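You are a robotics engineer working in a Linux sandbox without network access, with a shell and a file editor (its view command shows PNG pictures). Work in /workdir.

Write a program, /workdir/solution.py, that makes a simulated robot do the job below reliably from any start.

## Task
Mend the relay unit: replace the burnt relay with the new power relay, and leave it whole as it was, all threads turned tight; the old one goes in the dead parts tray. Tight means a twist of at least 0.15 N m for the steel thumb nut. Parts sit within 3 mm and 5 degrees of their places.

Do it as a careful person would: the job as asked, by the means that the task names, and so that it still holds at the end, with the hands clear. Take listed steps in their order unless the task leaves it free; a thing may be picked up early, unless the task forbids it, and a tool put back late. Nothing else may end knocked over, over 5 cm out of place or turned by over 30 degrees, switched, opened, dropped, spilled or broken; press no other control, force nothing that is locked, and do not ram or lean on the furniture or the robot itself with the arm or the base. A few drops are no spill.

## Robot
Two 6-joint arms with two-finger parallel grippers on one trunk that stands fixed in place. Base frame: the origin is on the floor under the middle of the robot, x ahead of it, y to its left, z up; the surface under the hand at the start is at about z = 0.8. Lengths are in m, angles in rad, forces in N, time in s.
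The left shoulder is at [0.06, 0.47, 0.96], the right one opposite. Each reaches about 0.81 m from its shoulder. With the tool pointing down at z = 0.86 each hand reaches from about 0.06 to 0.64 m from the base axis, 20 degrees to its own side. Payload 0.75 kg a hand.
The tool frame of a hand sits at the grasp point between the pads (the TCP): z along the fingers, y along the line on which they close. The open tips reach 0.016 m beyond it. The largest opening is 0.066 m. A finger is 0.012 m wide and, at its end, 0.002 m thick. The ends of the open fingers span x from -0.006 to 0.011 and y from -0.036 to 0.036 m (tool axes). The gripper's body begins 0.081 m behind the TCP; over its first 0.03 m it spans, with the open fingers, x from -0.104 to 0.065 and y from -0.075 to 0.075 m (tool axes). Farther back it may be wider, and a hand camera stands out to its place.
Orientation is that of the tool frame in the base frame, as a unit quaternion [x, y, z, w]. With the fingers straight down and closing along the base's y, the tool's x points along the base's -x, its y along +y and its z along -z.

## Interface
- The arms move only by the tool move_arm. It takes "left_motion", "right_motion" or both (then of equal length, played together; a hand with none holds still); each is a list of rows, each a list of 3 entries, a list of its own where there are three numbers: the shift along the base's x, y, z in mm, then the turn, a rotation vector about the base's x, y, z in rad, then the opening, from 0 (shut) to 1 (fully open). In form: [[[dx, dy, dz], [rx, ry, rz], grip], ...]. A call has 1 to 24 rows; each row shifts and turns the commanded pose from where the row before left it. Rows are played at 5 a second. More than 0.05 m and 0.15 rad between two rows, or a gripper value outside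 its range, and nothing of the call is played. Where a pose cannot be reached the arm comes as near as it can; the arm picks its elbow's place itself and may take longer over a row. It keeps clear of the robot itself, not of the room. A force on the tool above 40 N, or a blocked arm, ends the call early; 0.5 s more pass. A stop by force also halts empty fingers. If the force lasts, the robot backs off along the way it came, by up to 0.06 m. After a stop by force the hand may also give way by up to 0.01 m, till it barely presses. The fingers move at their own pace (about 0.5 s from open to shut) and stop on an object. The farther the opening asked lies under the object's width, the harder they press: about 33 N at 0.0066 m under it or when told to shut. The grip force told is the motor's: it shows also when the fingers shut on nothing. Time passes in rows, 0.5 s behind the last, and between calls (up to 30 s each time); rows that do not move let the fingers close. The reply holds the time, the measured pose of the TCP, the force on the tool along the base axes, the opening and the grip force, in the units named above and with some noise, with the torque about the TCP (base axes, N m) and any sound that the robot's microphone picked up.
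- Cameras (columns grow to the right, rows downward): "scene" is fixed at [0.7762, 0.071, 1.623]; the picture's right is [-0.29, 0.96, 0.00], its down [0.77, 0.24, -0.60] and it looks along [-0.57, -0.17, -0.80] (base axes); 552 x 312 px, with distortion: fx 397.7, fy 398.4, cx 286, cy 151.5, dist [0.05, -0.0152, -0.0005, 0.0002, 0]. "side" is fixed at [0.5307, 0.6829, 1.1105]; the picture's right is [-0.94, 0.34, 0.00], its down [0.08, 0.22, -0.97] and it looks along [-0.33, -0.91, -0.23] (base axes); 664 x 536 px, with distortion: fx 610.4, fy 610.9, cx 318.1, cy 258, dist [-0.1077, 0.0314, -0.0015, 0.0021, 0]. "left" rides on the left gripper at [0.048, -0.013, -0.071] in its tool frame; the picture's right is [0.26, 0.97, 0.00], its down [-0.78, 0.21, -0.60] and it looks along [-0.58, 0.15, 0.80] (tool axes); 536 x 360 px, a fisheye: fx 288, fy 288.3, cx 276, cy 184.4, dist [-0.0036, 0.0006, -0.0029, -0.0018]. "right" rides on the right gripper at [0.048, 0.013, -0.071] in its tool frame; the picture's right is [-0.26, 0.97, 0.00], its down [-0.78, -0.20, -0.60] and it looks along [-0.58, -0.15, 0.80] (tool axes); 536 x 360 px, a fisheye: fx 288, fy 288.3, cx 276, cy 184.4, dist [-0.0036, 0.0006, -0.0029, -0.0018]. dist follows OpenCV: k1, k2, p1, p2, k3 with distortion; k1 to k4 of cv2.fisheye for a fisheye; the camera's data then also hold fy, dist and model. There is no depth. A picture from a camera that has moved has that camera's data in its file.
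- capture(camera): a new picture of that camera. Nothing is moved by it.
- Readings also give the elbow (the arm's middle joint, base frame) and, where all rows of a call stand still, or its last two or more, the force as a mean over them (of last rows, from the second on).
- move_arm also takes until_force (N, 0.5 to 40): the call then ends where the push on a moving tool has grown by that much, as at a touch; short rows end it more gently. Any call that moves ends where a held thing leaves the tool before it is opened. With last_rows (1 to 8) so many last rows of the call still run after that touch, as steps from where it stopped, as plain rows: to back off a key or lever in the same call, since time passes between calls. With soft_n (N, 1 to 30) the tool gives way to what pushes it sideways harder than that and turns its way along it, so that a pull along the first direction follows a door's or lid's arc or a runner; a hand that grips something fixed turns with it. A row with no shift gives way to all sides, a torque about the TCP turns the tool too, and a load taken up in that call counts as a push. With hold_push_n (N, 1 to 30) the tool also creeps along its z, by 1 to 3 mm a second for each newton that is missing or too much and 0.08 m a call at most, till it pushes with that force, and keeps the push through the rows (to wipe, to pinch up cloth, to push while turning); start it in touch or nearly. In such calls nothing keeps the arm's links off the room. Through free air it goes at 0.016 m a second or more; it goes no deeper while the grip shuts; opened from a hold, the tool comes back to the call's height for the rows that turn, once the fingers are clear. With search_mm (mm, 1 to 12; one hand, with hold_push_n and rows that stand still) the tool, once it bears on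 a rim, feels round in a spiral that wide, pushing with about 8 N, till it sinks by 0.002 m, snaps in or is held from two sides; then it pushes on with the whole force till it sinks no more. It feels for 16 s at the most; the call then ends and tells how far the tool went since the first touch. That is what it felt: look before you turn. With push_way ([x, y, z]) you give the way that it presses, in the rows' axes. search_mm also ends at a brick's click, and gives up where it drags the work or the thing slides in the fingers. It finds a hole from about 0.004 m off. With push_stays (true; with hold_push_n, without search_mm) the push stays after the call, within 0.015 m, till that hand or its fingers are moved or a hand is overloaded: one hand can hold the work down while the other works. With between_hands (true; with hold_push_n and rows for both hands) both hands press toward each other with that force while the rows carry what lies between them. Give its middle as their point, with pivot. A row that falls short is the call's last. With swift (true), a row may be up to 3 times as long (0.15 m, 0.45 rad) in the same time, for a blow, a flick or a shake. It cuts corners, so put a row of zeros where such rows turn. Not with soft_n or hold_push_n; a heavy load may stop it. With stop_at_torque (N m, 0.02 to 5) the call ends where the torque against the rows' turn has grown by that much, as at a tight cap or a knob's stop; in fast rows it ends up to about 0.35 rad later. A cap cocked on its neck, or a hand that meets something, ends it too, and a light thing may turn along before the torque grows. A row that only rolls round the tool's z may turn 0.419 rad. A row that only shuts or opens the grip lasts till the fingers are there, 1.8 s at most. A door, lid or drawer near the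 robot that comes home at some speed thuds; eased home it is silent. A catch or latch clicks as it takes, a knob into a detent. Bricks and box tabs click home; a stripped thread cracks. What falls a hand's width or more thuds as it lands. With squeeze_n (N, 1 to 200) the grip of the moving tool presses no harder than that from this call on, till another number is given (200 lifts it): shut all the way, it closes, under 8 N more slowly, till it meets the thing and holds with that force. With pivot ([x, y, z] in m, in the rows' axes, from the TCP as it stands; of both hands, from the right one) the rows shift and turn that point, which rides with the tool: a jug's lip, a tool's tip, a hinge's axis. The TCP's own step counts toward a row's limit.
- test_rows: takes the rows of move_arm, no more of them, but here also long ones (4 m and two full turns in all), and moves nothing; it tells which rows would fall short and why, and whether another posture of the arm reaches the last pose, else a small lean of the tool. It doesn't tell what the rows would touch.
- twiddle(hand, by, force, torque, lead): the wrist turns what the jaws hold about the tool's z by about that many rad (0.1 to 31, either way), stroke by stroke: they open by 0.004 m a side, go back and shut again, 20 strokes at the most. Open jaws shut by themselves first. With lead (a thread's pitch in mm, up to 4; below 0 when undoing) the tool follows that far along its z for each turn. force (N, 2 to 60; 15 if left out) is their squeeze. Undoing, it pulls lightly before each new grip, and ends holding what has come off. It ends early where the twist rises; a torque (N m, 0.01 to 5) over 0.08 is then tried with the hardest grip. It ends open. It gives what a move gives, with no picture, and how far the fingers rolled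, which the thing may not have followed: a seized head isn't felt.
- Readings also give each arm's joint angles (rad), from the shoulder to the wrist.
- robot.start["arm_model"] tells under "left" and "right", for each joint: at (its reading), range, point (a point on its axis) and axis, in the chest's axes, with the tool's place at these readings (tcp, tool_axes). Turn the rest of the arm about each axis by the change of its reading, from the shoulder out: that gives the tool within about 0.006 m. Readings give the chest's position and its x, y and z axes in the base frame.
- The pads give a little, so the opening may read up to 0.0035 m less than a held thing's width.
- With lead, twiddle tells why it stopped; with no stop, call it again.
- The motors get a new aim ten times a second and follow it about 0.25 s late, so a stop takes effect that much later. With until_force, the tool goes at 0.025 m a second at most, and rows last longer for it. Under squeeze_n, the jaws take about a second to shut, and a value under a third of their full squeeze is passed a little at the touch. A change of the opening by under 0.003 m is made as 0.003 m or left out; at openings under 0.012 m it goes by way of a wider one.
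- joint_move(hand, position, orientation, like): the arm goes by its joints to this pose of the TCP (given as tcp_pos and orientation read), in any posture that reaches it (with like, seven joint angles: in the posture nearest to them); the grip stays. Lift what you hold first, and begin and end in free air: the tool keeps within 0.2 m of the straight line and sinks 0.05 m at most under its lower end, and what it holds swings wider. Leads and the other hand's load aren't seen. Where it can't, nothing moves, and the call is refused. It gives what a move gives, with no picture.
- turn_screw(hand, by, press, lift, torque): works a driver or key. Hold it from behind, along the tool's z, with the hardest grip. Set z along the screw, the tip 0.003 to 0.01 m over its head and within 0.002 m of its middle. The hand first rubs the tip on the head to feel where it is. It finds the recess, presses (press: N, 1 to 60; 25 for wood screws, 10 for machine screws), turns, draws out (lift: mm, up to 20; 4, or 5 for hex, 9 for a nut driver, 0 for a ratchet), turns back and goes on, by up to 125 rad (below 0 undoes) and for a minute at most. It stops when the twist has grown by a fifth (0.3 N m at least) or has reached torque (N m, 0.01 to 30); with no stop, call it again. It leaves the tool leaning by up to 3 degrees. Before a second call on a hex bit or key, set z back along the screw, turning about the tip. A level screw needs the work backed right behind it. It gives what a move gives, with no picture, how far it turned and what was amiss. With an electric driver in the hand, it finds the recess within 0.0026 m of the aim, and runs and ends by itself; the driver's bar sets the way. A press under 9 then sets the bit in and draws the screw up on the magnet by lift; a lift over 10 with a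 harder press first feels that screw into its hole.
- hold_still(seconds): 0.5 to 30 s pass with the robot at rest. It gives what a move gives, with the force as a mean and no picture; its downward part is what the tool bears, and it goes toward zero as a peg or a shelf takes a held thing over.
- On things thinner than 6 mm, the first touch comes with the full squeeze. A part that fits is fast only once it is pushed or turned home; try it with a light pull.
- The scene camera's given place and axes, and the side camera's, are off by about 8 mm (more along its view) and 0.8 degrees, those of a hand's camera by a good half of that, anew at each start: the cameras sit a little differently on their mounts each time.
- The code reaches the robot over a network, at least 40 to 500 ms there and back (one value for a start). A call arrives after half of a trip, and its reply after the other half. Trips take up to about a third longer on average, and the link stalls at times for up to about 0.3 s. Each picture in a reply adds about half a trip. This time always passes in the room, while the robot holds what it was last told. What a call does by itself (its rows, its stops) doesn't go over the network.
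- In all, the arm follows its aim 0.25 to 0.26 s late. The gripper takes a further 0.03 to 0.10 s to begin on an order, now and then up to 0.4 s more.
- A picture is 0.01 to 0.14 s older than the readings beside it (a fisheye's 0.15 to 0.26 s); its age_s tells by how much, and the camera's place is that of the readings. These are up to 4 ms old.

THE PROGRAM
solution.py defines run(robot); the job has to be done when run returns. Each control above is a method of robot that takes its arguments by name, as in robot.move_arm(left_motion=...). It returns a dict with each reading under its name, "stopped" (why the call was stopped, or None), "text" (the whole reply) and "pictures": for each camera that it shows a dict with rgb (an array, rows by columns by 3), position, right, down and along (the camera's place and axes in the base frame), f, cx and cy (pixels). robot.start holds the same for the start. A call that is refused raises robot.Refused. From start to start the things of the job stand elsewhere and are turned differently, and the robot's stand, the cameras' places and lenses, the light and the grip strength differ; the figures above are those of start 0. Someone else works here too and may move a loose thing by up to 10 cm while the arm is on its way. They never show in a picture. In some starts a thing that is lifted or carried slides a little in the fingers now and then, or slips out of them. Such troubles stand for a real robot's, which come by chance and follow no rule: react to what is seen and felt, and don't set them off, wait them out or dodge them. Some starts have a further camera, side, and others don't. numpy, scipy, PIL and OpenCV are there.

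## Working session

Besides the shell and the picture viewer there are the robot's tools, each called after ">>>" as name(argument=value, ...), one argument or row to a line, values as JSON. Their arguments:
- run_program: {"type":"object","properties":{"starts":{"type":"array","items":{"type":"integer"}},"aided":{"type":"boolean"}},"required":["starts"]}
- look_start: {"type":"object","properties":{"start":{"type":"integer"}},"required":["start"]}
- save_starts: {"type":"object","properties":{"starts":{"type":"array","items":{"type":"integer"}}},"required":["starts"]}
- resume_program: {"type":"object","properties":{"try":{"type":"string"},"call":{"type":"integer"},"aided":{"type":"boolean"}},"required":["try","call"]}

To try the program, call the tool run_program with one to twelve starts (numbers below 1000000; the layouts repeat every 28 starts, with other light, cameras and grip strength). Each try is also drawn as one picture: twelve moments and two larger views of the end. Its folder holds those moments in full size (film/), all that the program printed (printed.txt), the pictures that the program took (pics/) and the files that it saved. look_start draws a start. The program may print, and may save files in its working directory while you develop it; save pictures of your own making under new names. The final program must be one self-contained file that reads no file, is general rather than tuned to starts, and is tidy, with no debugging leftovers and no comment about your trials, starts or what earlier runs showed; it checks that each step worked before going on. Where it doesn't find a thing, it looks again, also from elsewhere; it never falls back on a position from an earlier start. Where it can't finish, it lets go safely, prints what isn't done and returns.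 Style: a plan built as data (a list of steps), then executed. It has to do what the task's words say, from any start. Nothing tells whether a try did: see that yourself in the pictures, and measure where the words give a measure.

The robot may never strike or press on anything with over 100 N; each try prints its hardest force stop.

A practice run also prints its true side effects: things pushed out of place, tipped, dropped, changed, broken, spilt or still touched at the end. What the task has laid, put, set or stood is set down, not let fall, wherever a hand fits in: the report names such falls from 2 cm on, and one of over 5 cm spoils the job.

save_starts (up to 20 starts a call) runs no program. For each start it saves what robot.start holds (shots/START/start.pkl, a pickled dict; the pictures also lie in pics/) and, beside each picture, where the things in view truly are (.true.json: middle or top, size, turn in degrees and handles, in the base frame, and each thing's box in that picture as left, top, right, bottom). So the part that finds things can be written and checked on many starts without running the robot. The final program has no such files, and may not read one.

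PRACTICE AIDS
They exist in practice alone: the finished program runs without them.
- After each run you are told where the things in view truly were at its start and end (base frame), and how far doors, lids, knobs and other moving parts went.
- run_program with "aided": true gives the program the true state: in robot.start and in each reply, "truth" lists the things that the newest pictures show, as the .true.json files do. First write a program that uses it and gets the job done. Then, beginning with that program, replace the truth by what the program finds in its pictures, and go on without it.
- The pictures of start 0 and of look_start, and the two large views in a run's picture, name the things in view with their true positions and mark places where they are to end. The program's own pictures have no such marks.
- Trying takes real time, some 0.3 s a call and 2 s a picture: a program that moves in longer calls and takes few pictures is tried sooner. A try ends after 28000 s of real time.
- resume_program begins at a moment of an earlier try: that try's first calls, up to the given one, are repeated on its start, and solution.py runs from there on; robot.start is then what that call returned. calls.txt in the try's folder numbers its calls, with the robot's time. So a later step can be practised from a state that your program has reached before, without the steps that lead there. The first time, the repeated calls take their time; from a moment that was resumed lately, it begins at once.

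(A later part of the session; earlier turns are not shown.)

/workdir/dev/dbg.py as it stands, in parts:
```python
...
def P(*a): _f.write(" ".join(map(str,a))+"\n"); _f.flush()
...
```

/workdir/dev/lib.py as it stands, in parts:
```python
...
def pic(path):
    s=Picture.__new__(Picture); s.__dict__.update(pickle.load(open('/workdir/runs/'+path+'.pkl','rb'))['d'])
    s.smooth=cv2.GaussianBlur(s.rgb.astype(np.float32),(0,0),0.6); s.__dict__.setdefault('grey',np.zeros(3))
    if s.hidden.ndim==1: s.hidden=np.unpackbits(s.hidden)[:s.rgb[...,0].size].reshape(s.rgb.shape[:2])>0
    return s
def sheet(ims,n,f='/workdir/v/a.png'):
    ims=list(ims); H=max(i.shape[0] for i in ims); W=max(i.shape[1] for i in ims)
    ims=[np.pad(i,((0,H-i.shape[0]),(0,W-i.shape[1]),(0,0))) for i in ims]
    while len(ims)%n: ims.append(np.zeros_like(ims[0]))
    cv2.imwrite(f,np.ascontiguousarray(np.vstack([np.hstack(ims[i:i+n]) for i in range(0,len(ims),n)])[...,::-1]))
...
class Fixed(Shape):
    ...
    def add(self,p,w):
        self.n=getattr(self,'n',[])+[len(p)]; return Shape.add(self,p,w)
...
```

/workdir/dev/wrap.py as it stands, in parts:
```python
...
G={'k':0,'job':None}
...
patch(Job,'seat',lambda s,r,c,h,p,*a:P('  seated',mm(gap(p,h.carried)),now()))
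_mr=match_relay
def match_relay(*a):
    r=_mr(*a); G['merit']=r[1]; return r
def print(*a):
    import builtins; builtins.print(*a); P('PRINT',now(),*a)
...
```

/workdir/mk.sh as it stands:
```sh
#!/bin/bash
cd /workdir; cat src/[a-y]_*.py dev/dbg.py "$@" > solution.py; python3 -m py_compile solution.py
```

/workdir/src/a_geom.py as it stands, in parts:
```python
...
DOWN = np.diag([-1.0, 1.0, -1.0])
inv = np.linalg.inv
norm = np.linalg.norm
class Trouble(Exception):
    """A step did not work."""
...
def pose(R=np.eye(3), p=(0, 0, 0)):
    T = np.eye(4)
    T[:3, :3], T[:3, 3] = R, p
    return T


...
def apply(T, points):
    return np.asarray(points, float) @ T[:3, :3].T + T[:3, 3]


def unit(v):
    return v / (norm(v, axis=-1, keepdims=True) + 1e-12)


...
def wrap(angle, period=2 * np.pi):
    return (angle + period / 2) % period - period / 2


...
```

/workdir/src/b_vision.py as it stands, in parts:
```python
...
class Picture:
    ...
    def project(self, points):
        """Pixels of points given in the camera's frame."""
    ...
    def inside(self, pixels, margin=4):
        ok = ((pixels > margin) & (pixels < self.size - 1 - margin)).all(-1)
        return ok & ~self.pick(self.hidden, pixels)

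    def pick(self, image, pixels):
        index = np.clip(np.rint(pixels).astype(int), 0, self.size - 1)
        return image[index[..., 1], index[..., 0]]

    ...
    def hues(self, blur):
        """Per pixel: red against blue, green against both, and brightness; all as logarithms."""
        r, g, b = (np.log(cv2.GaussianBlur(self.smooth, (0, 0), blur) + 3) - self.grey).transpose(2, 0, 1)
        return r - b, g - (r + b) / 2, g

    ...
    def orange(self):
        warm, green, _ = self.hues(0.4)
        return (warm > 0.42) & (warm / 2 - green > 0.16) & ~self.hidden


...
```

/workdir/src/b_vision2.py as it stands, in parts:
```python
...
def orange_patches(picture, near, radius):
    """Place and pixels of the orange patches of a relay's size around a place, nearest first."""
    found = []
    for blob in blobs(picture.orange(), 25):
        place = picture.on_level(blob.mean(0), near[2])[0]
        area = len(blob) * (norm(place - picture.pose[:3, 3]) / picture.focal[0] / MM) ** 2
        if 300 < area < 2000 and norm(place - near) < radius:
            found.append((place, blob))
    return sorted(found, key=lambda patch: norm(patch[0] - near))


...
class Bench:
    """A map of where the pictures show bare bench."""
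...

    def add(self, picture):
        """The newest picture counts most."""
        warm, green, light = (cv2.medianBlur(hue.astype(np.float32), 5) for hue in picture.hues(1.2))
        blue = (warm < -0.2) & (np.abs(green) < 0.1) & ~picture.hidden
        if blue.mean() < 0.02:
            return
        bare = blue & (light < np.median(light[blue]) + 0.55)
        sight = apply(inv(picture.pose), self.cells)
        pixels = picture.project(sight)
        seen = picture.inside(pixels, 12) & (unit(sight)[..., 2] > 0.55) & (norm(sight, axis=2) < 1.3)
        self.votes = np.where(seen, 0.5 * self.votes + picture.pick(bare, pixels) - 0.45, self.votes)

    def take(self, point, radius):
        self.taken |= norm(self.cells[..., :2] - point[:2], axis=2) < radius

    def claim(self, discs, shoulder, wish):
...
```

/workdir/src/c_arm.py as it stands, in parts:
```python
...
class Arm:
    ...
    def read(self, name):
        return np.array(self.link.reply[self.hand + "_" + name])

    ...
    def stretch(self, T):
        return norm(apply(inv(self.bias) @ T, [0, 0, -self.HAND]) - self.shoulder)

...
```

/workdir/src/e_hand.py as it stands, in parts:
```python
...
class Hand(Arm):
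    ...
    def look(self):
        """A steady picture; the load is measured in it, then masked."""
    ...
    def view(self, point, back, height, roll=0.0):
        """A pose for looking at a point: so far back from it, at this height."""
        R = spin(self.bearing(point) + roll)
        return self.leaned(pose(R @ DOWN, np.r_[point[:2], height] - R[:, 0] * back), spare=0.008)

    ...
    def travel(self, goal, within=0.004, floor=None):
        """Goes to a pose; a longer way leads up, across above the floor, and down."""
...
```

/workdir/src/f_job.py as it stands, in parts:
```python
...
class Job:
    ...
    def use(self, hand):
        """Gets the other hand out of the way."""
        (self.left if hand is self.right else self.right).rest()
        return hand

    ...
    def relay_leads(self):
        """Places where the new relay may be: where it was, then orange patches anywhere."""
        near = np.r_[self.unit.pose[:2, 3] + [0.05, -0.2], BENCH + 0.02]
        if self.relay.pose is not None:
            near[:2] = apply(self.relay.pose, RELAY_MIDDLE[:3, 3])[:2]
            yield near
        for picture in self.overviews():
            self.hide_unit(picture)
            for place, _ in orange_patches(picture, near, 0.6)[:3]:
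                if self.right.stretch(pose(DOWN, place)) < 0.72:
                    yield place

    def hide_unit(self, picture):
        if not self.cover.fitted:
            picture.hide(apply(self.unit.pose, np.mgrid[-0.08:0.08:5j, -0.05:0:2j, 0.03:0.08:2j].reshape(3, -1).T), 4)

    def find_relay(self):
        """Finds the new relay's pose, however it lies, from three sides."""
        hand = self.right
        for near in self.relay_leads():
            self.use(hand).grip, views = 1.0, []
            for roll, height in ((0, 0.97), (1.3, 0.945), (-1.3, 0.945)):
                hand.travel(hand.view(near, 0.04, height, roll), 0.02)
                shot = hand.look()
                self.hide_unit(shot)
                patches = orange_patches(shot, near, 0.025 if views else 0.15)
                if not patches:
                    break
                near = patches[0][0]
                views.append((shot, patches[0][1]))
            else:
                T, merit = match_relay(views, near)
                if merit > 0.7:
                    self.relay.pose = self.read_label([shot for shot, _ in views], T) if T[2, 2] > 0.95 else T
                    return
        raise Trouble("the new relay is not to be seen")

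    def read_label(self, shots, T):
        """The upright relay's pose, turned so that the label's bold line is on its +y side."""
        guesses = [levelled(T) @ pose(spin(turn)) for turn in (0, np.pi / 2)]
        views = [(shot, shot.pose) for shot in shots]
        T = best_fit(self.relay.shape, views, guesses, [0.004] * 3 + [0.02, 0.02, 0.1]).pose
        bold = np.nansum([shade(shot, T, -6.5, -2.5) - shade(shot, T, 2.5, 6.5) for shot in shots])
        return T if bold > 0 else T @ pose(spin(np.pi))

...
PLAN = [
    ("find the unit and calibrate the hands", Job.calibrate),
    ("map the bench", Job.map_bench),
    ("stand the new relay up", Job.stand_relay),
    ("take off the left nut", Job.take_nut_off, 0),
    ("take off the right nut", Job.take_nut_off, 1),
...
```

View /workdir/v/a.png

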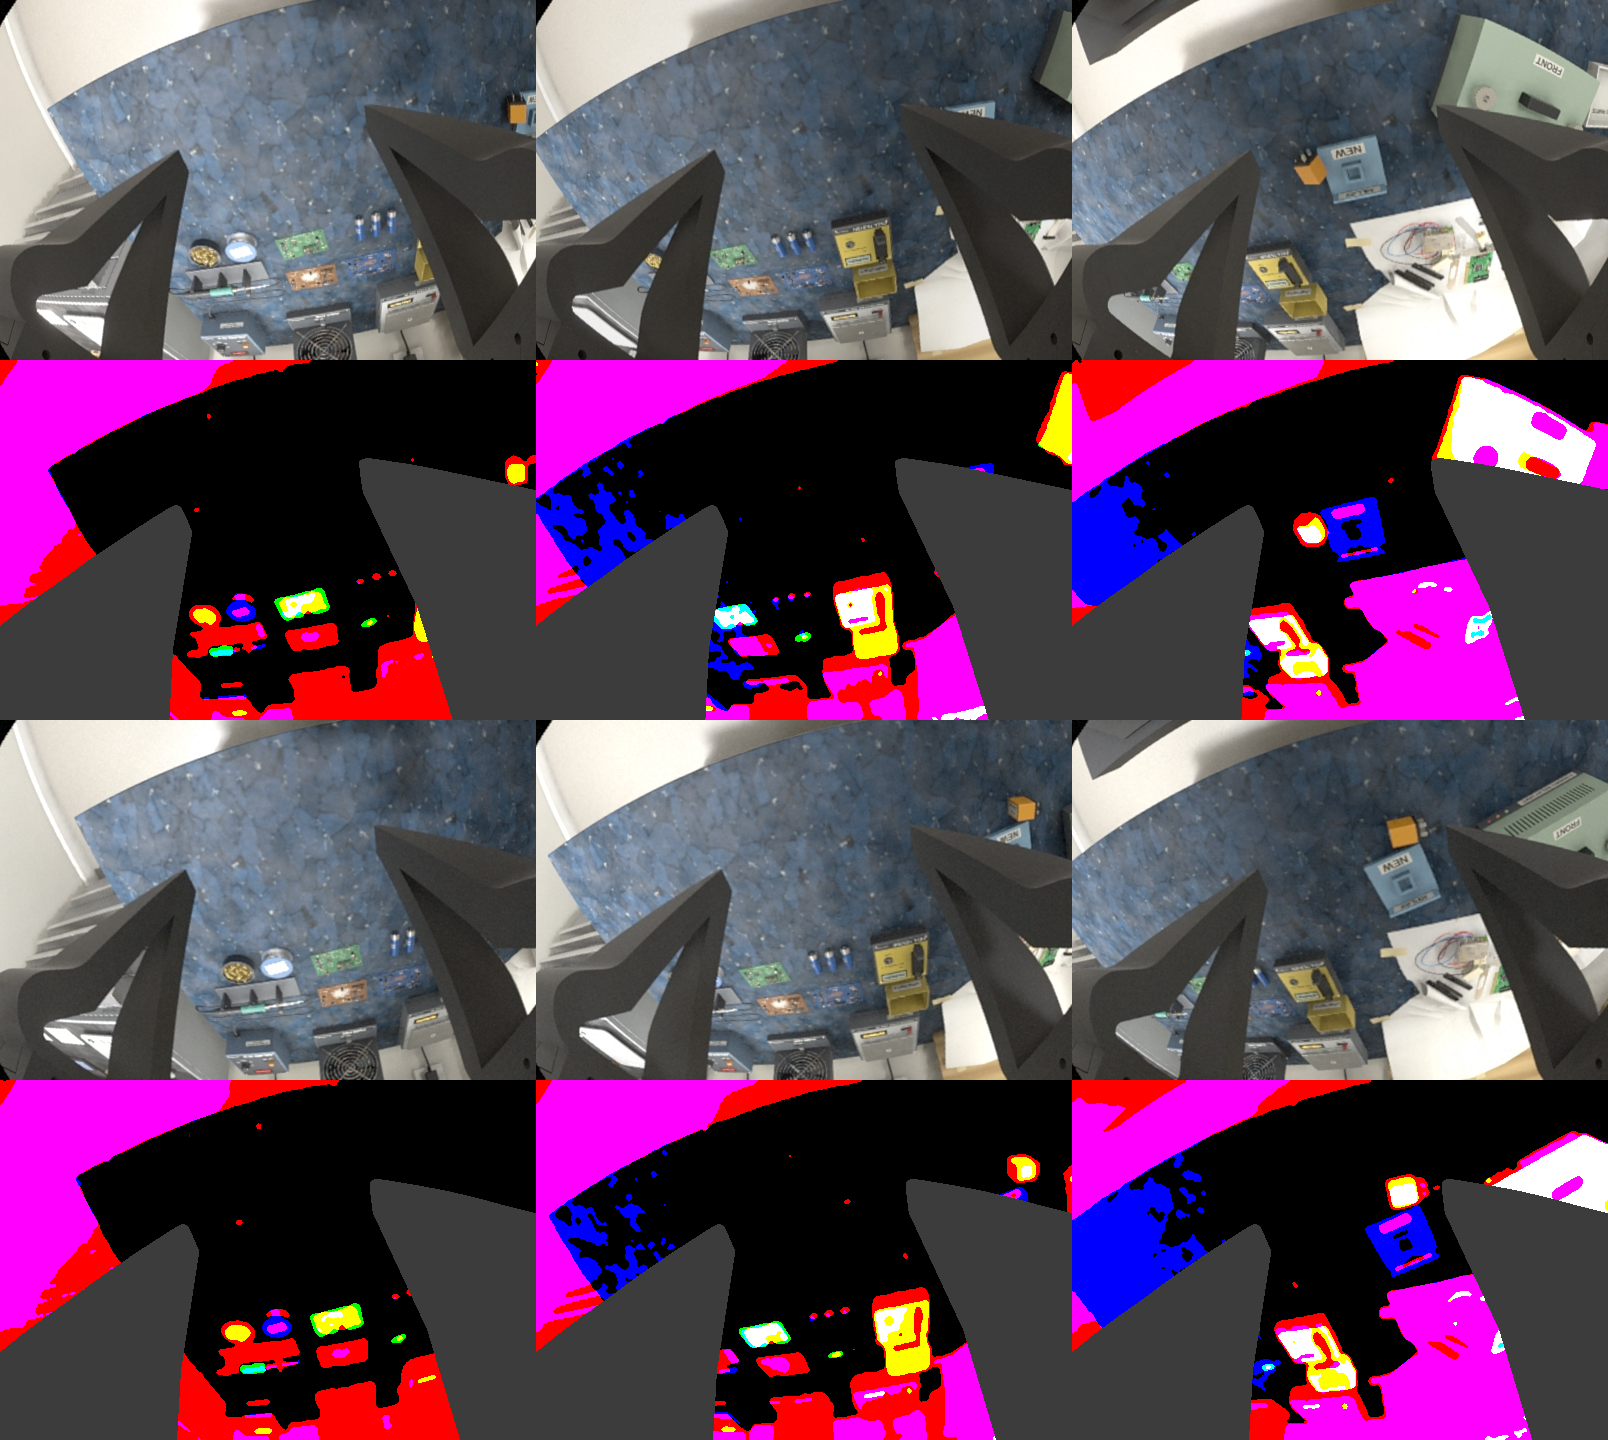

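```bash
cd /workdir; python3 - <<'E'
import re
p='src/b_vision2.py'; s=open(p).read()
old=s[s.index('    def add(self, picture):\n        """The newest'):s.index('    def take(self, point, radius):')]
new='''    def add(self, picture):
        """Bare bench is blue and no brighter than its surroundings; near pictures count most."""
        warm, green, light = (cv2.medianBlur(hue.astype(np.float32), 5) for hue in picture.hues(1.2))
        blue = (warm < -0.2) & (np.abs(green) < 0.1) & ~picture.hidden
        if blue.mean() < 0.02:
            return
        v, u = np.indices(blue.shape) / 300
        terms = np.dstack([u ** 0, u, v, u * u, u * v, v * v])
        bare = blue & (light < terms @ np.linalg.lstsq(terms[blue], light[blue], rcond=None)[0] + 0.45)
        sight = apply(inv(picture.pose), self.cells)
        pixels = picture.project(sight)
        seen = picture.inside(pixels, 12) & (unit(sight)[..., 2] > 0.55)
        self.votes += seen * (picture.pick(bare, pixels) - 0.55) / norm(sight, axis=2) ** 4

'''
s=s.replace(old,new); open(p,'w').write(s)
p='src/b_vision.py'; s=open(p).read()
s=s.replace('''        return (warm > 0.42) & (warm / 2 - green > 0.16) & ~self.hidden''','''        return (warm > 0.42) & ((warm / 2 - green > 0.16) | (self.smooth[..., 0] > 240)) & ~self.hidden''')
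open(p,'w').write(s)
E
cat > dev/an34.py <<'E'
exec(open('dev/lib.py').read())
ims=[]
for r in sys.argv[1:]:
    b=Bench()
    for k in range(13,19): b.add(pic('%s/p%03d'%(r,k)))
    im=np.zeros(b.votes.shape+(3,),np.uint8); im[b.votes>0]=(0,120,255); im[b.votes<0]=(255,80,0)
    im=cv2.resize(im[::-1,::-1],None,fx=3,fy=3,interpolation=cv2.INTER_NEAREST); ims.append(im)
sheet(ims,1)
for r,k in(('031_start0',27),('031_start10',29)):
    s=pic('%s/p%03d'%(r,k)); print([(p,len(b)) for p,b in orange_patches(s,np.array([0.5,-0.6,0.82]),0.2)])
E
python3 dev/an34.py 031_start0 031_start10 031_start15
```

```text
[(array([ 0.52, -0.62,  0.82]), 847)]
[]
```

View /workdir/v/a.png

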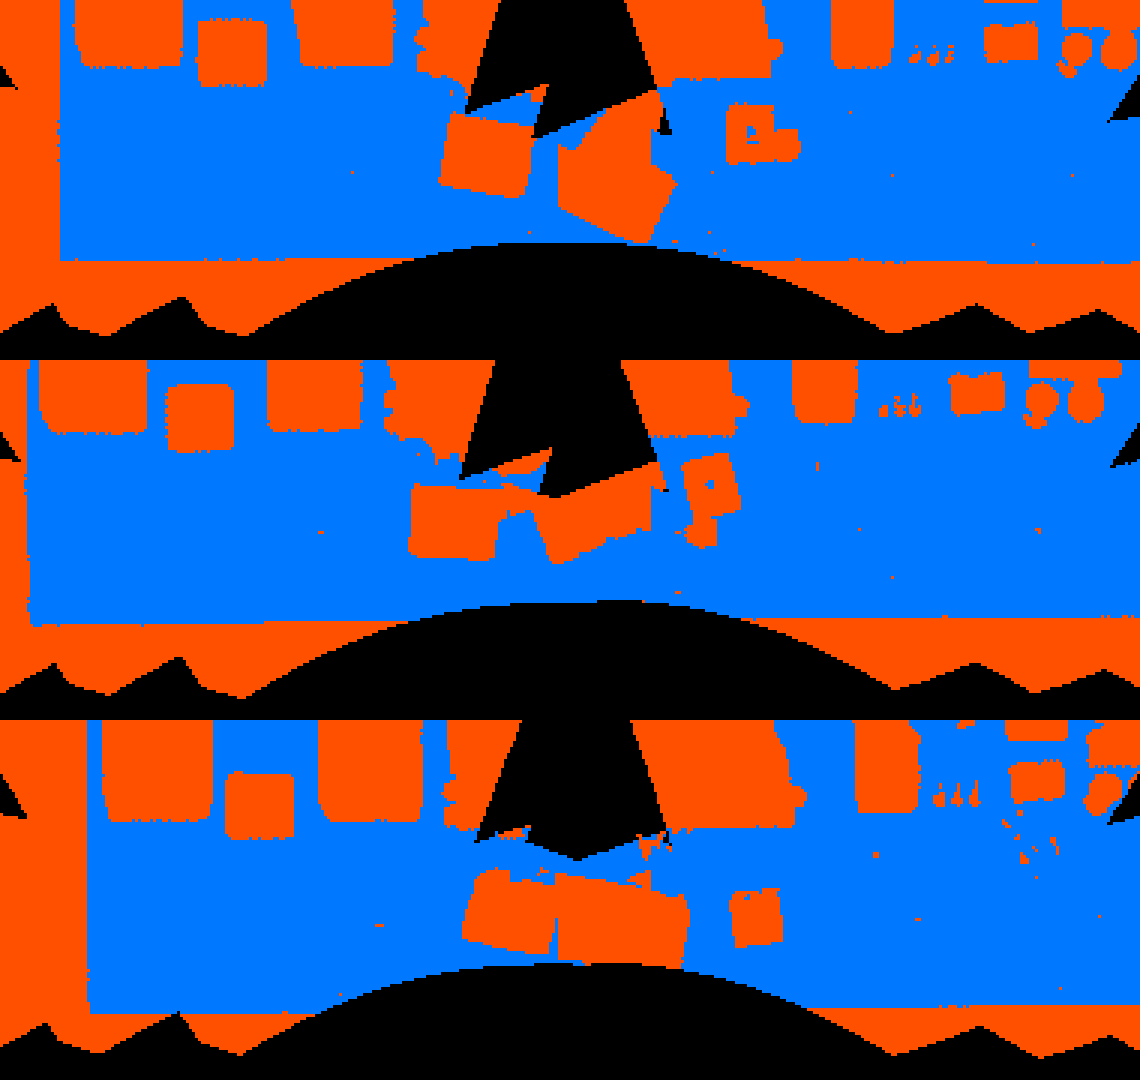

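```bash
cd /workdir; python3 - <<'E'
p='src/b_vision2.py'; s=open(p).read()
s=s.replace('''    """Place and pixels of the orange patches of a relay's size around a place, nearest first."""''','''    """Place, pixels and area of the orange patches of a relay's size around a place, nearest first."""''')
s=s.replace("found.append((place, blob))","found.append((place, blob, area))")
open(p,'w').write(s)
p='src/f_job.py'; s=open(p).read()
s=s.replace('''            for place, _ in orange_patches(picture, near, 0.6)[:3]:
                if self.right.stretch(pose(DOWN, place)) < 0.72:''','''            for place, _, _ in orange_patches(picture, near, 0.6)[:3]:
                if self.right.stretch(pose(DOWN, place)) < 0.63:''')
old=s[s.index('    def find_relay(self):'):s.index('    def read_label(self')]
new='''    def find_relay(self):
        """Finds the new relay's pose, however it lies, from the three views that glare spoils least."""
        hand = self.right
        for near in self.relay_leads():
            self.use(hand).grip, sightings = 1.0, []
            for roll in (0, 0.8, 1.6, -0.8, -1.6):
                hand.travel(hand.view(near, 0.04, 0.97 - 0.016 * abs(roll), roll), 0.02)
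                shot = hand.look()
                self.hide_unit(shot)
                patches = orange_patches(shot, near, 0.025 if sightings else 0.15)
                if patches:
                    near, blob, area = patches[0]
                    sightings.append((area, shot, blob))
                elif roll and not sightings:
                    break
            views = [view[1:] for view in sorted(sightings, key=lambda view: -view[0])[:3]]
            if len(views) == 3:
                T, merit = match_relay(views, near)
                if merit > 0.7:
                    self.relay.pose = self.read_label([shot for shot, _ in views], T) if T[2, 2] > 0.95 else T
                    return
        raise Trouble("the new relay is not to be seen")

'''
s=s.replace(old,new); open(p,'w').write(s)
p='dev/wrap.py'; s=open(p).read()
s=s.replace("_mr=match_relay","PLAN=[(e[0],getattr(Job,e[1].__name__ if e[1].__name__!='new' else 0),*e[2:]) for e in PLAN]\n_mr=match_relay")
s=s.replace("r=_mr(*a); G['merit']=r[1]; return r","r=_mr(*a); G['merit']=r[1]; P('   match',[v[0].k for v in a[0]],'%.2f'%r[1]); return r")
open(p,'w').write(s)
E
./mk.sh dev/wrap.py
```

```text
(no output)
```

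>>> run_program(
  starts=[0,10,4,17],
  aided=true,
)

```text
start 0: the program ran to its end; ended at 793 s after 441 calls; force stops 0; side effects: none; picture: runs/032_start0/film.png
truly, at the start (base frame, m): relay unit middle [0.378, -0.079, 0.849], turned -116.0 degrees; unit cover middle [0.378, -0.079, 0.864], turned -116.0 degrees; power relay middle [0.435, -0.355, 0.817], turned 99.0 degrees; steel thumb nut middle [0.42, -0.021, 0.892], turned -116.0 degrees; steel thumb nut middle [0.358, -0.147, 0.892], turned -116.0 degrees; dead parts tray top [0.424, 0.144, 0.804], turned -100.0 degrees; dead parts tray middle [0.424, 0.144, 0.812], turned -100.0 degrees; relay holder middle [0.46, -0.3, 0.814], turned -90.0 degrees; 20-pin memory chip marked 006 middle [0.604, -0.1, 0.805], turned -102.0 degrees; 20-pin memory chip marked 005 middle [0.614, -0.101, 0.805], turned -112.0 degrees; edge connector adapter middle [0.6, -0.049, 0.804], turned -95.0 degrees; tin signal modulator middle [0.628, -0.193, 0.813], turned -98.0 degrees; 16-pin memory chip middle [0.628, -0.104, 0.805], turned -98.0 degrees; red wire middle [0.631, -0.217, 0.803]; orange wire middle [0.639, -0.216, 0.805]; blue wire middle [0.64, -0.231, 0.804]
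truly, at the end (base frame, m): relay unit middle [0.378, -0.079, 0.849], turned -116.0 degrees; unit cover middle [0.378, -0.079, 0.864], turned -116.0 degrees; power relay middle [0.331, -0.58, 0.814], turned -85.0 degrees; steel thumb nut middle [0.42, -0.021, 0.892], turned -116.0 degrees; steel thumb nut middle [0.358, -0.147, 0.892], turned -116.0 degrees; dead parts tray top [0.424, 0.144, 0.804], turned -100.0 degrees; spare memory chip middle [0.574, 0.532, 0.806], turned -90.0 degrees; cell contact slider middle [0.6, -0.459, 0.839], slid to 0.0 (shut 0.0, open 0.007); cell tester load key middle [0.618, -0.509, 0.828], slid to -0.0 (shut 0.0, open 0.002); chip tray middle [0.6, 0.56, 0.805], turned -90.0 degrees; aa battery middle [0.61, -0.577, 0.807], turned 0.0 degrees; relay holder middle [0.46, -0.299, 0.814], turned -90.0 degrees; aa battery middle [0.61, -0.605, 0.807], turned 0.0 degrees; aa battery middle [0.61, -0.633, 0.807], turned 0.0 degrees; chip tester test key middle [0.618, 0.412, 0.84], slid to -0.0 (shut 0.0, open 0.002); cell tester middle [0.63, -0.485, 0.821], turned -90.0 degrees
truly, parts that move: cell contact slider slides from 0 (shut) to 7 (open) mm: 0 at the start, 0 to 0 on the way, 0 at the end; cell tester load key slides from 0 (shut) to 2 (open) mm: -0 at the start, -0 to -0 on the way, -0 at the end; chip tester power switch slides from 0 (shut) to 12 (open) mm: 0 at the start, 0 to 0 on the way, 0 at the end; test socket lid turns from 0 (shut) to 105 (open) degrees: -0 at the start, -0 to -0 on the way, -0 at the end; chip tester test key slides from 0 (shut) to 2 (open) mm: -0 at the start, -0 to -0 on the way, -0 at the end; sprung cell contact slides from 0 (shut) to 4 (open) mm: -0 at the start, -0 to -0 on the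 way, -0 at the end; board preheater power switch slides from 0 (shut) to 12 (open) mm: 0 at the start, 0 to 0 on the way, 0 at the end
Could not stand the new relay up: the new relay slipped out of the right hand.
Could not stand the new relay up: the new relay is not to be seen.
Could not stand the new relay up: the new relay is not to be seen.
Could not stand the new relay up: the right fingers missed the new relay.
Not done: stand the new relay up

start 10: the program ran to its end; ended at 960 s after 715 calls; force stops 0; side effects: none; picture: runs/032_start10/film.png
truly, at the start (base frame, m): relay unit middle [0.435, -0.028, 0.849], turned -70.0 degrees; unit cover middle [0.435, -0.028, 0.864], turned -70.0 degrees; power relay middle [0.396, -0.226, 0.814], turned 178.0 degrees; steel thumb nut middle [0.422, 0.042, 0.892], turned -70.0 degrees; steel thumb nut middle [0.471, -0.09, 0.892], turned -70.0 degrees; dead parts tray top [0.416, 0.193, 0.804], turned -94.0 degrees; dead parts tray middle [0.416, 0.193, 0.812], turned -94.0 degrees; relay holder middle [0.468, -0.243, 0.814], turned -76.0 degrees; jumper board middle [0.617, 0.067, 0.811], turned -73.0 degrees; edge connector adapter middle [0.6, 0.001, 0.804], turned -95.0 degrees; 20-pin memory chip marked 006 middle [0.604, -0.05, 0.805], turned -102.0 degrees; 20-pin memory chip marked 005 middle [0.614, -0.051, 0.805], turned -112.0 degrees; tin signal modulator middle [0.628, -0.143, 0.813], turned -98.0 degrees; 16-pin memory chip middle [0.628, -0.054, 0.805], turned -98.0 degrees; red wire middle [0.631, -0.167, 0.803]; orange wire middle [0.639, -0.166, 0.805]
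truly, at the end (base frame, m): relay unit middle [0.433, -0.027, 0.849], turned -69.0 degrees; unit cover middle [0.433, -0.027, 0.864], turned -69.0 degrees; power relay middle [0.433, -0.442, 0.822], turned -88.0 degrees; steel thumb nut middle [0.419, 0.042, 0.894], turned -88.0 degrees; steel thumb nut middle [0.47, -0.088, 0.892], turned -68.0 degrees; dead parts tray top [0.416, 0.193, 0.804], turned -94.0 degrees; spare memory chip middle [0.574, 0.582, 0.806], turned -90.0 degrees; spare memory chip middle [0.6, 0.582, 0.806], turned -98.0 degrees; chip tester test key middle [0.618, 0.462, 0.84], slid to -0.0 (shut 0.0, open 0.002); chip tray middle [0.6, 0.61, 0.805], turned -90.0 degrees; aa battery middle [0.61, -0.555, 0.807], turned 0.0 degrees; aa battery middle [0.61, -0.527, 0.807], turned 0.0 degrees; aa battery middle [0.61, -0.583, 0.807], turned 0.0 degrees; chip tester power switch middle [0.617, 0.394, 0.845], slid to 0.0 (shut 0.0, open 0.012); test socket lid middle [0.663, 0.456, 0.853], turned to -0.0 degrees (shut 0.0, open 105.0); chip tester middle [0.645, 0.42, 0.828], turned -90.0 degrees
truly, parts that move: cell contact slider slides from 0 (shut) to 7 (open) mm: 0 at the start, 0 to 0 on the way, 0 at the end; chip tester test key slides from 0 (shut) to 2 (open) mm: -0 at the start, -0 to -0 on the way, -0 at the end; chip tester power switch slides from 0 (shut) to 12 (open) mm: 0 at the start, 0 to 0 on the way, 0 at the end; test socket lid turns from 0 (shut) to 105 (open) degrees: -0 at the start, -0 to -0 on the way, -0 at the end; cell tester load key slides from 0 (shut) to 2 (open) mm: -0 at the start, -0 to -0 on the way, -0 at the end
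Could not stand the new relay up: something is in the way of the right fingers.
Could not take off the left nut: the nut does not come off.
Could not take off the left nut: the left hand did not get to its place.
Could not take off the left nut: the nut does not come off.
Could not take off the left nut: the left hand did not get to its place.
Not done: take off the left nut

start 4: the program ran to its end; ended at 574 s after 380 calls; force stops 3, the hardest at 40 N; side effects: none; picture: runs/032_start4/film.png
truly, at the start (base frame, m): relay unit middle [0.49, -0.139, 0.849], turned -70.0 degrees; unit cover middle [0.49, -0.139, 0.864], turned -70.0 degrees; power relay middle [0.461, -0.309, 0.822], turned 107.0 degrees; steel thumb nut middle [0.478, -0.069, 0.892], turned -70.0 degrees; steel thumb nut middle [0.525, -0.201, 0.892], turned -70.0 degrees; dead parts tray top [0.524, 0.102, 0.804], turned -115.0 degrees; relay holder middle [0.476, -0.334, 0.814], turned -73.0 degrees; dead parts tray middle [0.524, 0.102, 0.812], turned -115.0 degrees; jumper board middle [0.667, -0.033, 0.811], turned -73.0 degrees; edge connector adapter middle [0.65, -0.099, 0.804], turned -95.0 degrees; 20-pin memory chip marked 006 middle [0.654, -0.15, 0.805], turned -102.0 degrees; tin signal modulator middle [0.678, -0.243, 0.813], turned -98.0 degrees; 20-pin memory chip marked 005 middle [0.664, -0.151, 0.805], turned -112.0 degrees; red wire middle [0.681, -0.267, 0.803]; orange wire middle [0.689, -0.266, 0.805]; 16-pin memory chip middle [0.678, -0.154, 0.805], turned -98.0 degrees
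truly, at the end (base frame, m): relay unit middle [0.488, -0.137, 0.849], turned -69.0 degrees; unit cover middle [0.488, -0.137, 0.864], turned -69.0 degrees; power relay middle [0.513, -0.452, 0.822], turned -177.0 degrees; steel thumb nut middle [0.354, -0.43, 0.807], turned -78.0 degrees; steel thumb nut middle [0.524, -0.199, 0.898], turned -55.0 degrees; dead parts tray top [0.524, 0.102, 0.804], turned -115.0 degrees; relay holder middle [0.476, -0.334, 0.814], turned -73.0 degrees; cell tester load key middle [0.668, -0.559, 0.828], slid to -0.0 (shut 0.0, open 0.002); spare memory chip middle [0.624, 0.482, 0.806], turned -90.0 degrees; aa battery middle [0.66, -0.627, 0.807], turned 0.0 degrees; cell tester middle [0.68, -0.535, 0.821], turned -90.0 degrees; chip tray middle [0.65, 0.51, 0.805], turned -90.0 degrees; aa battery middle [0.66, -0.655, 0.807], turned 0.0 degrees; spare memory chip middle [0.65, 0.482, 0.806], turned -98.0 degrees; aa battery middle [0.66, -0.683, 0.807], turned 0.0 degrees
truly, parts that move: chip tester test key slides from 0 (shut) to 2 (open) mm: -0 at the start, -0 to -0 on the way, -0 at the end; cell contact slider slides from 0 (shut) to 7 (open) mm: 0 at the start, 0 to 0 on the way, 0 at the end; cell tester load key slides from 0 (shut) to 2 (open) mm: -0 at the start, -0 to -0 on the way, -0 at the end; chip tester power switch slides from 0 (shut) to 12 (open) mm: 0 at the start, 0 to 0 on the way, 0 at the end; test socket lid turns from 0 (shut) to 105 (open) degrees: -0 at the start, -0 to -0 on the way, -0 at the end; sprung cell contact slides from 0 (shut) to 4 (open) mm: -0 at the start, -0 to -0 on the way, -0 at the end
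Could not take off the right nut: the thumb nut slipped out of the right hand.
Could not take off the right nut: the right arm was stopped: stopped in row 2 (right hand): the force on the tool passed its limit at 40 N (the readings are from after the stop); the commanded pose is now the measured one.
Could not take off the right nut: the right arm was stopped: stopped in row 2 (right hand): the force on the tool passed its limit at 40 N (the readings are from after the stop); the commanded pose is now the measured one.
Could not take off the right nut: the right arm was stopped: stopped in row 2 (right hand): the force on the tool passed its limit at 40 N (the readings are from after the stop); the commanded pose is now the measured one.
Not done: take off the right nut

start 17: the program ran to its end; ended at 522 s after 342 calls; force stops 0; side effects: none; picture: runs/032_start17/film.png
truly, at the start (base frame, m): relay unit middle [0.428, -0.031, 0.849], turned -57.0 degrees; unit cover middle [0.428, -0.031, 0.864], turned -57.0 degrees; power relay middle [0.491, -0.249, 0.82], turned -45.0 degrees; steel thumb nut middle [0.4, 0.034, 0.892], turned -57.0 degrees; steel thumb nut middle [0.476, -0.083, 0.892], turned -57.0 degrees; dead parts tray top [0.411, 0.266, 0.804], turned -79.0 degrees; dead parts tray middle [0.411, 0.266, 0.812], turned -79.0 degrees; relay holder middle [0.496, -0.202, 0.814], turned -87.0 degrees; jumper board middle [0.617, 0.117, 0.811], turned -73.0 degrees; edge connector adapter middle [0.6, 0.051, 0.804], turned -95.0 degrees; 20-pin memory chip marked 006 middle [0.604, 0.0, 0.805], turned -102.0 degrees; 20-pin memory chip marked 005 middle [0.614, -0.001, 0.805], turned -112.0 degrees; tin signal modulator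 middle [0.628, -0.093, 0.813], turned -98.0 degrees; clear relay middle [0.648, 0.042, 0.812], turned -83.0 degrees
truly, at the end (base frame, m): relay unit middle [0.428, -0.031, 0.849], turned -57.0 degrees; unit cover middle [0.428, -0.031, 0.864], turned -57.0 degrees; power relay middle [0.428, -0.595, 0.812], turned 179.0 degrees; steel thumb nut middle [0.4, 0.034, 0.892], turned -57.0 degrees; steel thumb nut middle [0.476, -0.083, 0.892], turned -57.0 degrees; dead parts tray top [0.411, 0.266, 0.804], turned -79.0 degrees; chip tester test key middle [0.618, 0.512, 0.84], slid to -0.0 (shut 0.0, open 0.002); chip tester power switch middle [0.617, 0.444, 0.845], slid to 0.0 (shut 0.0, open 0.012); aa battery middle [0.61, -0.533, 0.807], turned 0.0 degrees; aa battery middle [0.61, -0.505, 0.807], turned 0.0 degrees; spare memory chip middle [0.6, 0.632, 0.806], turned -98.0 degrees; aa battery middle [0.61, -0.477, 0.807], turned 0.0 degrees; dead parts tray middle [0.411, 0.266, 0.812], turned -79.0 degrees; chip tray middle [0.6, 0.66, 0.805], turned -90.0 degrees; cell tester load key middle [0.618, -0.409, 0.828], slid to -0.0 (shut 0.0, open 0.002); test socket lid middle [0.663, 0.506, 0.853], turned to -0.0 degrees (shut 0.0, open 105.0)
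truly, parts that move: cell tester load key slides from 0 (shut) to 2 (open) mm: -0 at the start, -0 to -0 on the way, -0 at the end; cell contact slider slides from 0 (shut) to 7 (open) mm: 0 at the start, 0 to 0 on the way, 0 at the end; sprung cell contact slides from 0 (shut) to 4 (open) mm: -0 at the start, -0 to -0 on the way, -0 at the end; chip tester power switch slides from 0 (shut) to 12 (open) mm: 0 at the start, 0 to 0 on the way, 0 at the end; test socket lid turns from 0 (shut) to 105 (open) degrees: -0 at the start, -0 to -0 on the way, -0 at the end; chip tester test key slides from 0 (shut) to 2 (open) mm: -0 at the start, -0 to -0 on the way, -0 at the end
Could not stand the new relay up: the new relay is not to be seen.
Could not stand the new relay up: the new relay is not to be seen.
Could not stand the new relay up: the new relay is not to be seen.
Could not stand the new relay up: the new relay is not to be seen.
Not done: stand the new relay up
```

```bash
cd /workdir; for s in 0 17; do echo == $s; cut -c1-200 runs/032_start$s/log.txt; done
```

```text
== 0
STEP 0 find the unit and calibrate the hands #0 t0
  cal right [-0.07  0.15  0.06 -1.02 -0.55 -3.88] [382.1 -81.5 800.0] -116.0 T[378 -79 849 y-116.0 t0] #21 t40
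  cal left [-0.01  0.11  0.11 -0.3   1.44  1.41] [373.8 -77.8 800.0] -115.9 T[378 -79 849 y-116.0 t0] #40 t79
STEP 1 map the bench #42 t87
   see p019 dead parts tray OK 0.99/357 d [15.7 4.4 1.5 3.6 -2.2 284.4] at [427.8 142.9 801.5] -99.7 T[424 144 812 y-100.0 t0]
   match [24, 23, 20] 1.07
  relay p024 [437.4 -358.8 815.1] axis [0.98 0.2  0.08] head -76 merit 1.07 T[435 -355 817 y99.0 t90] #82 t156
  spare [365.0 -650.0 800.0] [('right', '[555.0 -380.0]'), ('right', '[505.0 -470.0]')]
STEP 2 stand the new relay up #82 t156
   match [29, 28, 25] 1.08
  relay p029 [437.4 -358.9 814.3] axis [0.98 0.18 0.07] head 102 merit 1.08 T[435 -355 817 y99.0 t90] #97 t182
  side grip z [-0.07  0.32 -0.94] y [-0.2   0.92  0.33] room 18 roll -0.3
   creep r [-2.5 12.4 -38.4] True went [-3.2 12.5 -39.4] F [ 0.6 -1.2  2.7] #105 t198
  grasp right new relay w 0.0271 f 32.8 hold [32.4 0.5 15.4] moved [-0.0 0.4 -0.6] #106 t200
   !! #109 t205 ['stopped in row 4 (right hand): the held thing left the tool; the commanded pose is now the measured one']
PRINT #110 t207 Could not stand the new relay up: the new relay slipped out of the right hand.
   match [34, 32, 33] 0.94
  relay p034 [441.9 -377.2 814.3] axis [0.98 0.18 0.04] head -80 merit 0.94 T[440 -374 814 y98.0 t90] #126 t232
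  side grip z [ 0.01 -0.08 -1.  ] y [-0.18  0.98 -0.08] room 31 roll 0.2
   creep r [0.8 -3.8 -40.2] True went [0.7 -4.0 -40.4] F [ 2.1 -0.5  3.4] #138 t252
  grasp right new relay w 0.0233 f 32.9 hold [32.9 0.3 15.3] moved [-0.1 0.0 -0.3] #139 t253
   creep r [0.0 0.0 30.0] True went [0.3 -0.4 30.0] F [-0.7 -0.6 -5.6] #143 t260
   look p035 new relay dhold [0.0 0.0 0.0 0.0 0.0 0.0] hold [32.9 0.0 15.3] fit 0.52/96 T[364 -663 836 y40.0 t92]
   creep r [-0.0 -0.0 -14.2] True went [0.2 0.1 -13.9] F [ 1.2 -0.4  2.4] #151 t273
   creep r [-0.0 -0.0 -20.0] False went [-0.3 -0.0 -6.9] F [-0.1 -0.8  6.7] #155 t278
  release right new relay [365.0 -689.2 815.5] z [-9.5 1000.0 0.9] #157 t281
   match [37, 38, 40] 0.61
   match [42, 43, 45] 0.65
   match [47, 48, 46] 0.67
   match [53, 54, 56] 0.62
   match [59, 60, 62] 0.66
PRINT #250 t452 Could not stand the new relay up: the new relay is not to be seen.
   match [66, 67, 69] 0.62
   match [71, 72, 74] 0.62
   match [76, 77, 75] 0.69
   match [82, 83, 81] 0.51
   match [88, 89, 87] 0.59
PRINT #342 t618 Could not stand the new relay up: the new relay is not to be seen.
   match [95, 96, 98] 0.60
   match [100, 101, 103] 0.64
   match [110, 111, 113] 0.65
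   match [117, 118, 116] 0.76
  relay p120 [354.1 -657.7 815.0] axis [0.98 0.01 0.18] head -92 merit 0.76 T[365 -663 814 y-90.0 t90] #427 t766
  side grip z [-0.01 -0.22 -0.98] y [ 0.03  0.98 -0.22] room 25 roll -0.1
   creep r [-0.3 -8.7 -39.4] True went [-1.8 -8.7 -40.0] F [ 1.3 -0.8  2.4] #437 t785
PRINT #439 t788 Could not stand the new relay up: the right fingers missed the new relay.
PRINT #441 t792 Not done: stand the new relay up
== 17
STEP 0 find the unit and calibrate the hands #0 t0
  cal right [ 0.01 -0.08 -0.13 -0.05 -1.49  0.47] [434.1 -31.6 800.0] -56.7 T[428 -31 849 y-57.0 t0] #21 t36
  cal left [ 0.15  0.01 -0.   -4.37  0.37  2.33] [436.6 -20.3 800.0] -55.5 T[428 -31 849 y-57.0 t0] #40 t71
STEP 1 map the bench #42 t79
   see p019 dead parts tray OK 0.89/336 d [-48.5 75.4 2.3 -0.8 -4.9 -388.1] at [415.7 263.8 802.3] -78.9 T[411 266 812 y-79.0 t0]
   match [23, 20, 24] 1.05
  relay p024 [497.6 -250.0 819.9] axis [-0.76 -0.63 -0.17] head 133 merit 1.05 T[491 -249 820 y-45.0 t103] #82 t139
  spare [435.0 -580.0 800.0] [('left', '[535.0 370.0]'), ('right', '[375.0 -245.0]')]
STEP 2 stand the new relay up #82 t139
   match [28, 25, 29] 1.05
  relay p029 [497.8 -250.1 819.6] axis [-0.75 -0.63 -0.22] head -45 merit 1.05 T[491 -249 820 y-45.0 t103] #97 t162
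  side grip z [-0.09  0.38 -0.92] y [-0.66  0.67  0.34] room 17 roll -0.7
   creep r [-3.8 15.3 -36.6] True went [-3.5 14.8 -36.6] F [1.4 0.2 3.4] #107 t179
  grasp right new relay w 0.027 f 33.0 hold [-25.3 0.5 14.1] moved [-0.5 0.3 -0.2] #108 t180
   creep r [0.0 0.0 30.0] True went [1.7 0.5 29.9] F [10.7  3.8 -1.2] #112 t186
   look p030 new relay dhold [-0.6 -0.5 1.8 11.5 11.6 15.7] hold [-26.0 -0.5 15.9] fit 0.78/152 T[428 -595 833 y179.0 t86]
   creep r [-0.0 -0.0 -14.0] True went [-0.5 -0.3 -13.9] F [1.7 0.4 2.5] #120 t199
   creep r [-0.0 -0.0 -20.0] False went [0.2 0.1 -6.4] F [-1.6  1.2  8.8] #124 t203
  release right new relay [433.4 -618.3 813.7] z [20.3 999.7 13.4] #126 t207
PRINT #189 t301 Could not stand the new relay up: the new relay is not to be seen.
PRINT #242 t377 Could not stand the new relay up: the new relay is not to be seen.
PRINT #295 t454 Could not stand the new relay up: the new relay is not to be seen.
PRINT #342 t522 Could not stand the new relay up: the new relay is not to be seen.
PRINT #342 t522 Not done: stand the new relay up
```

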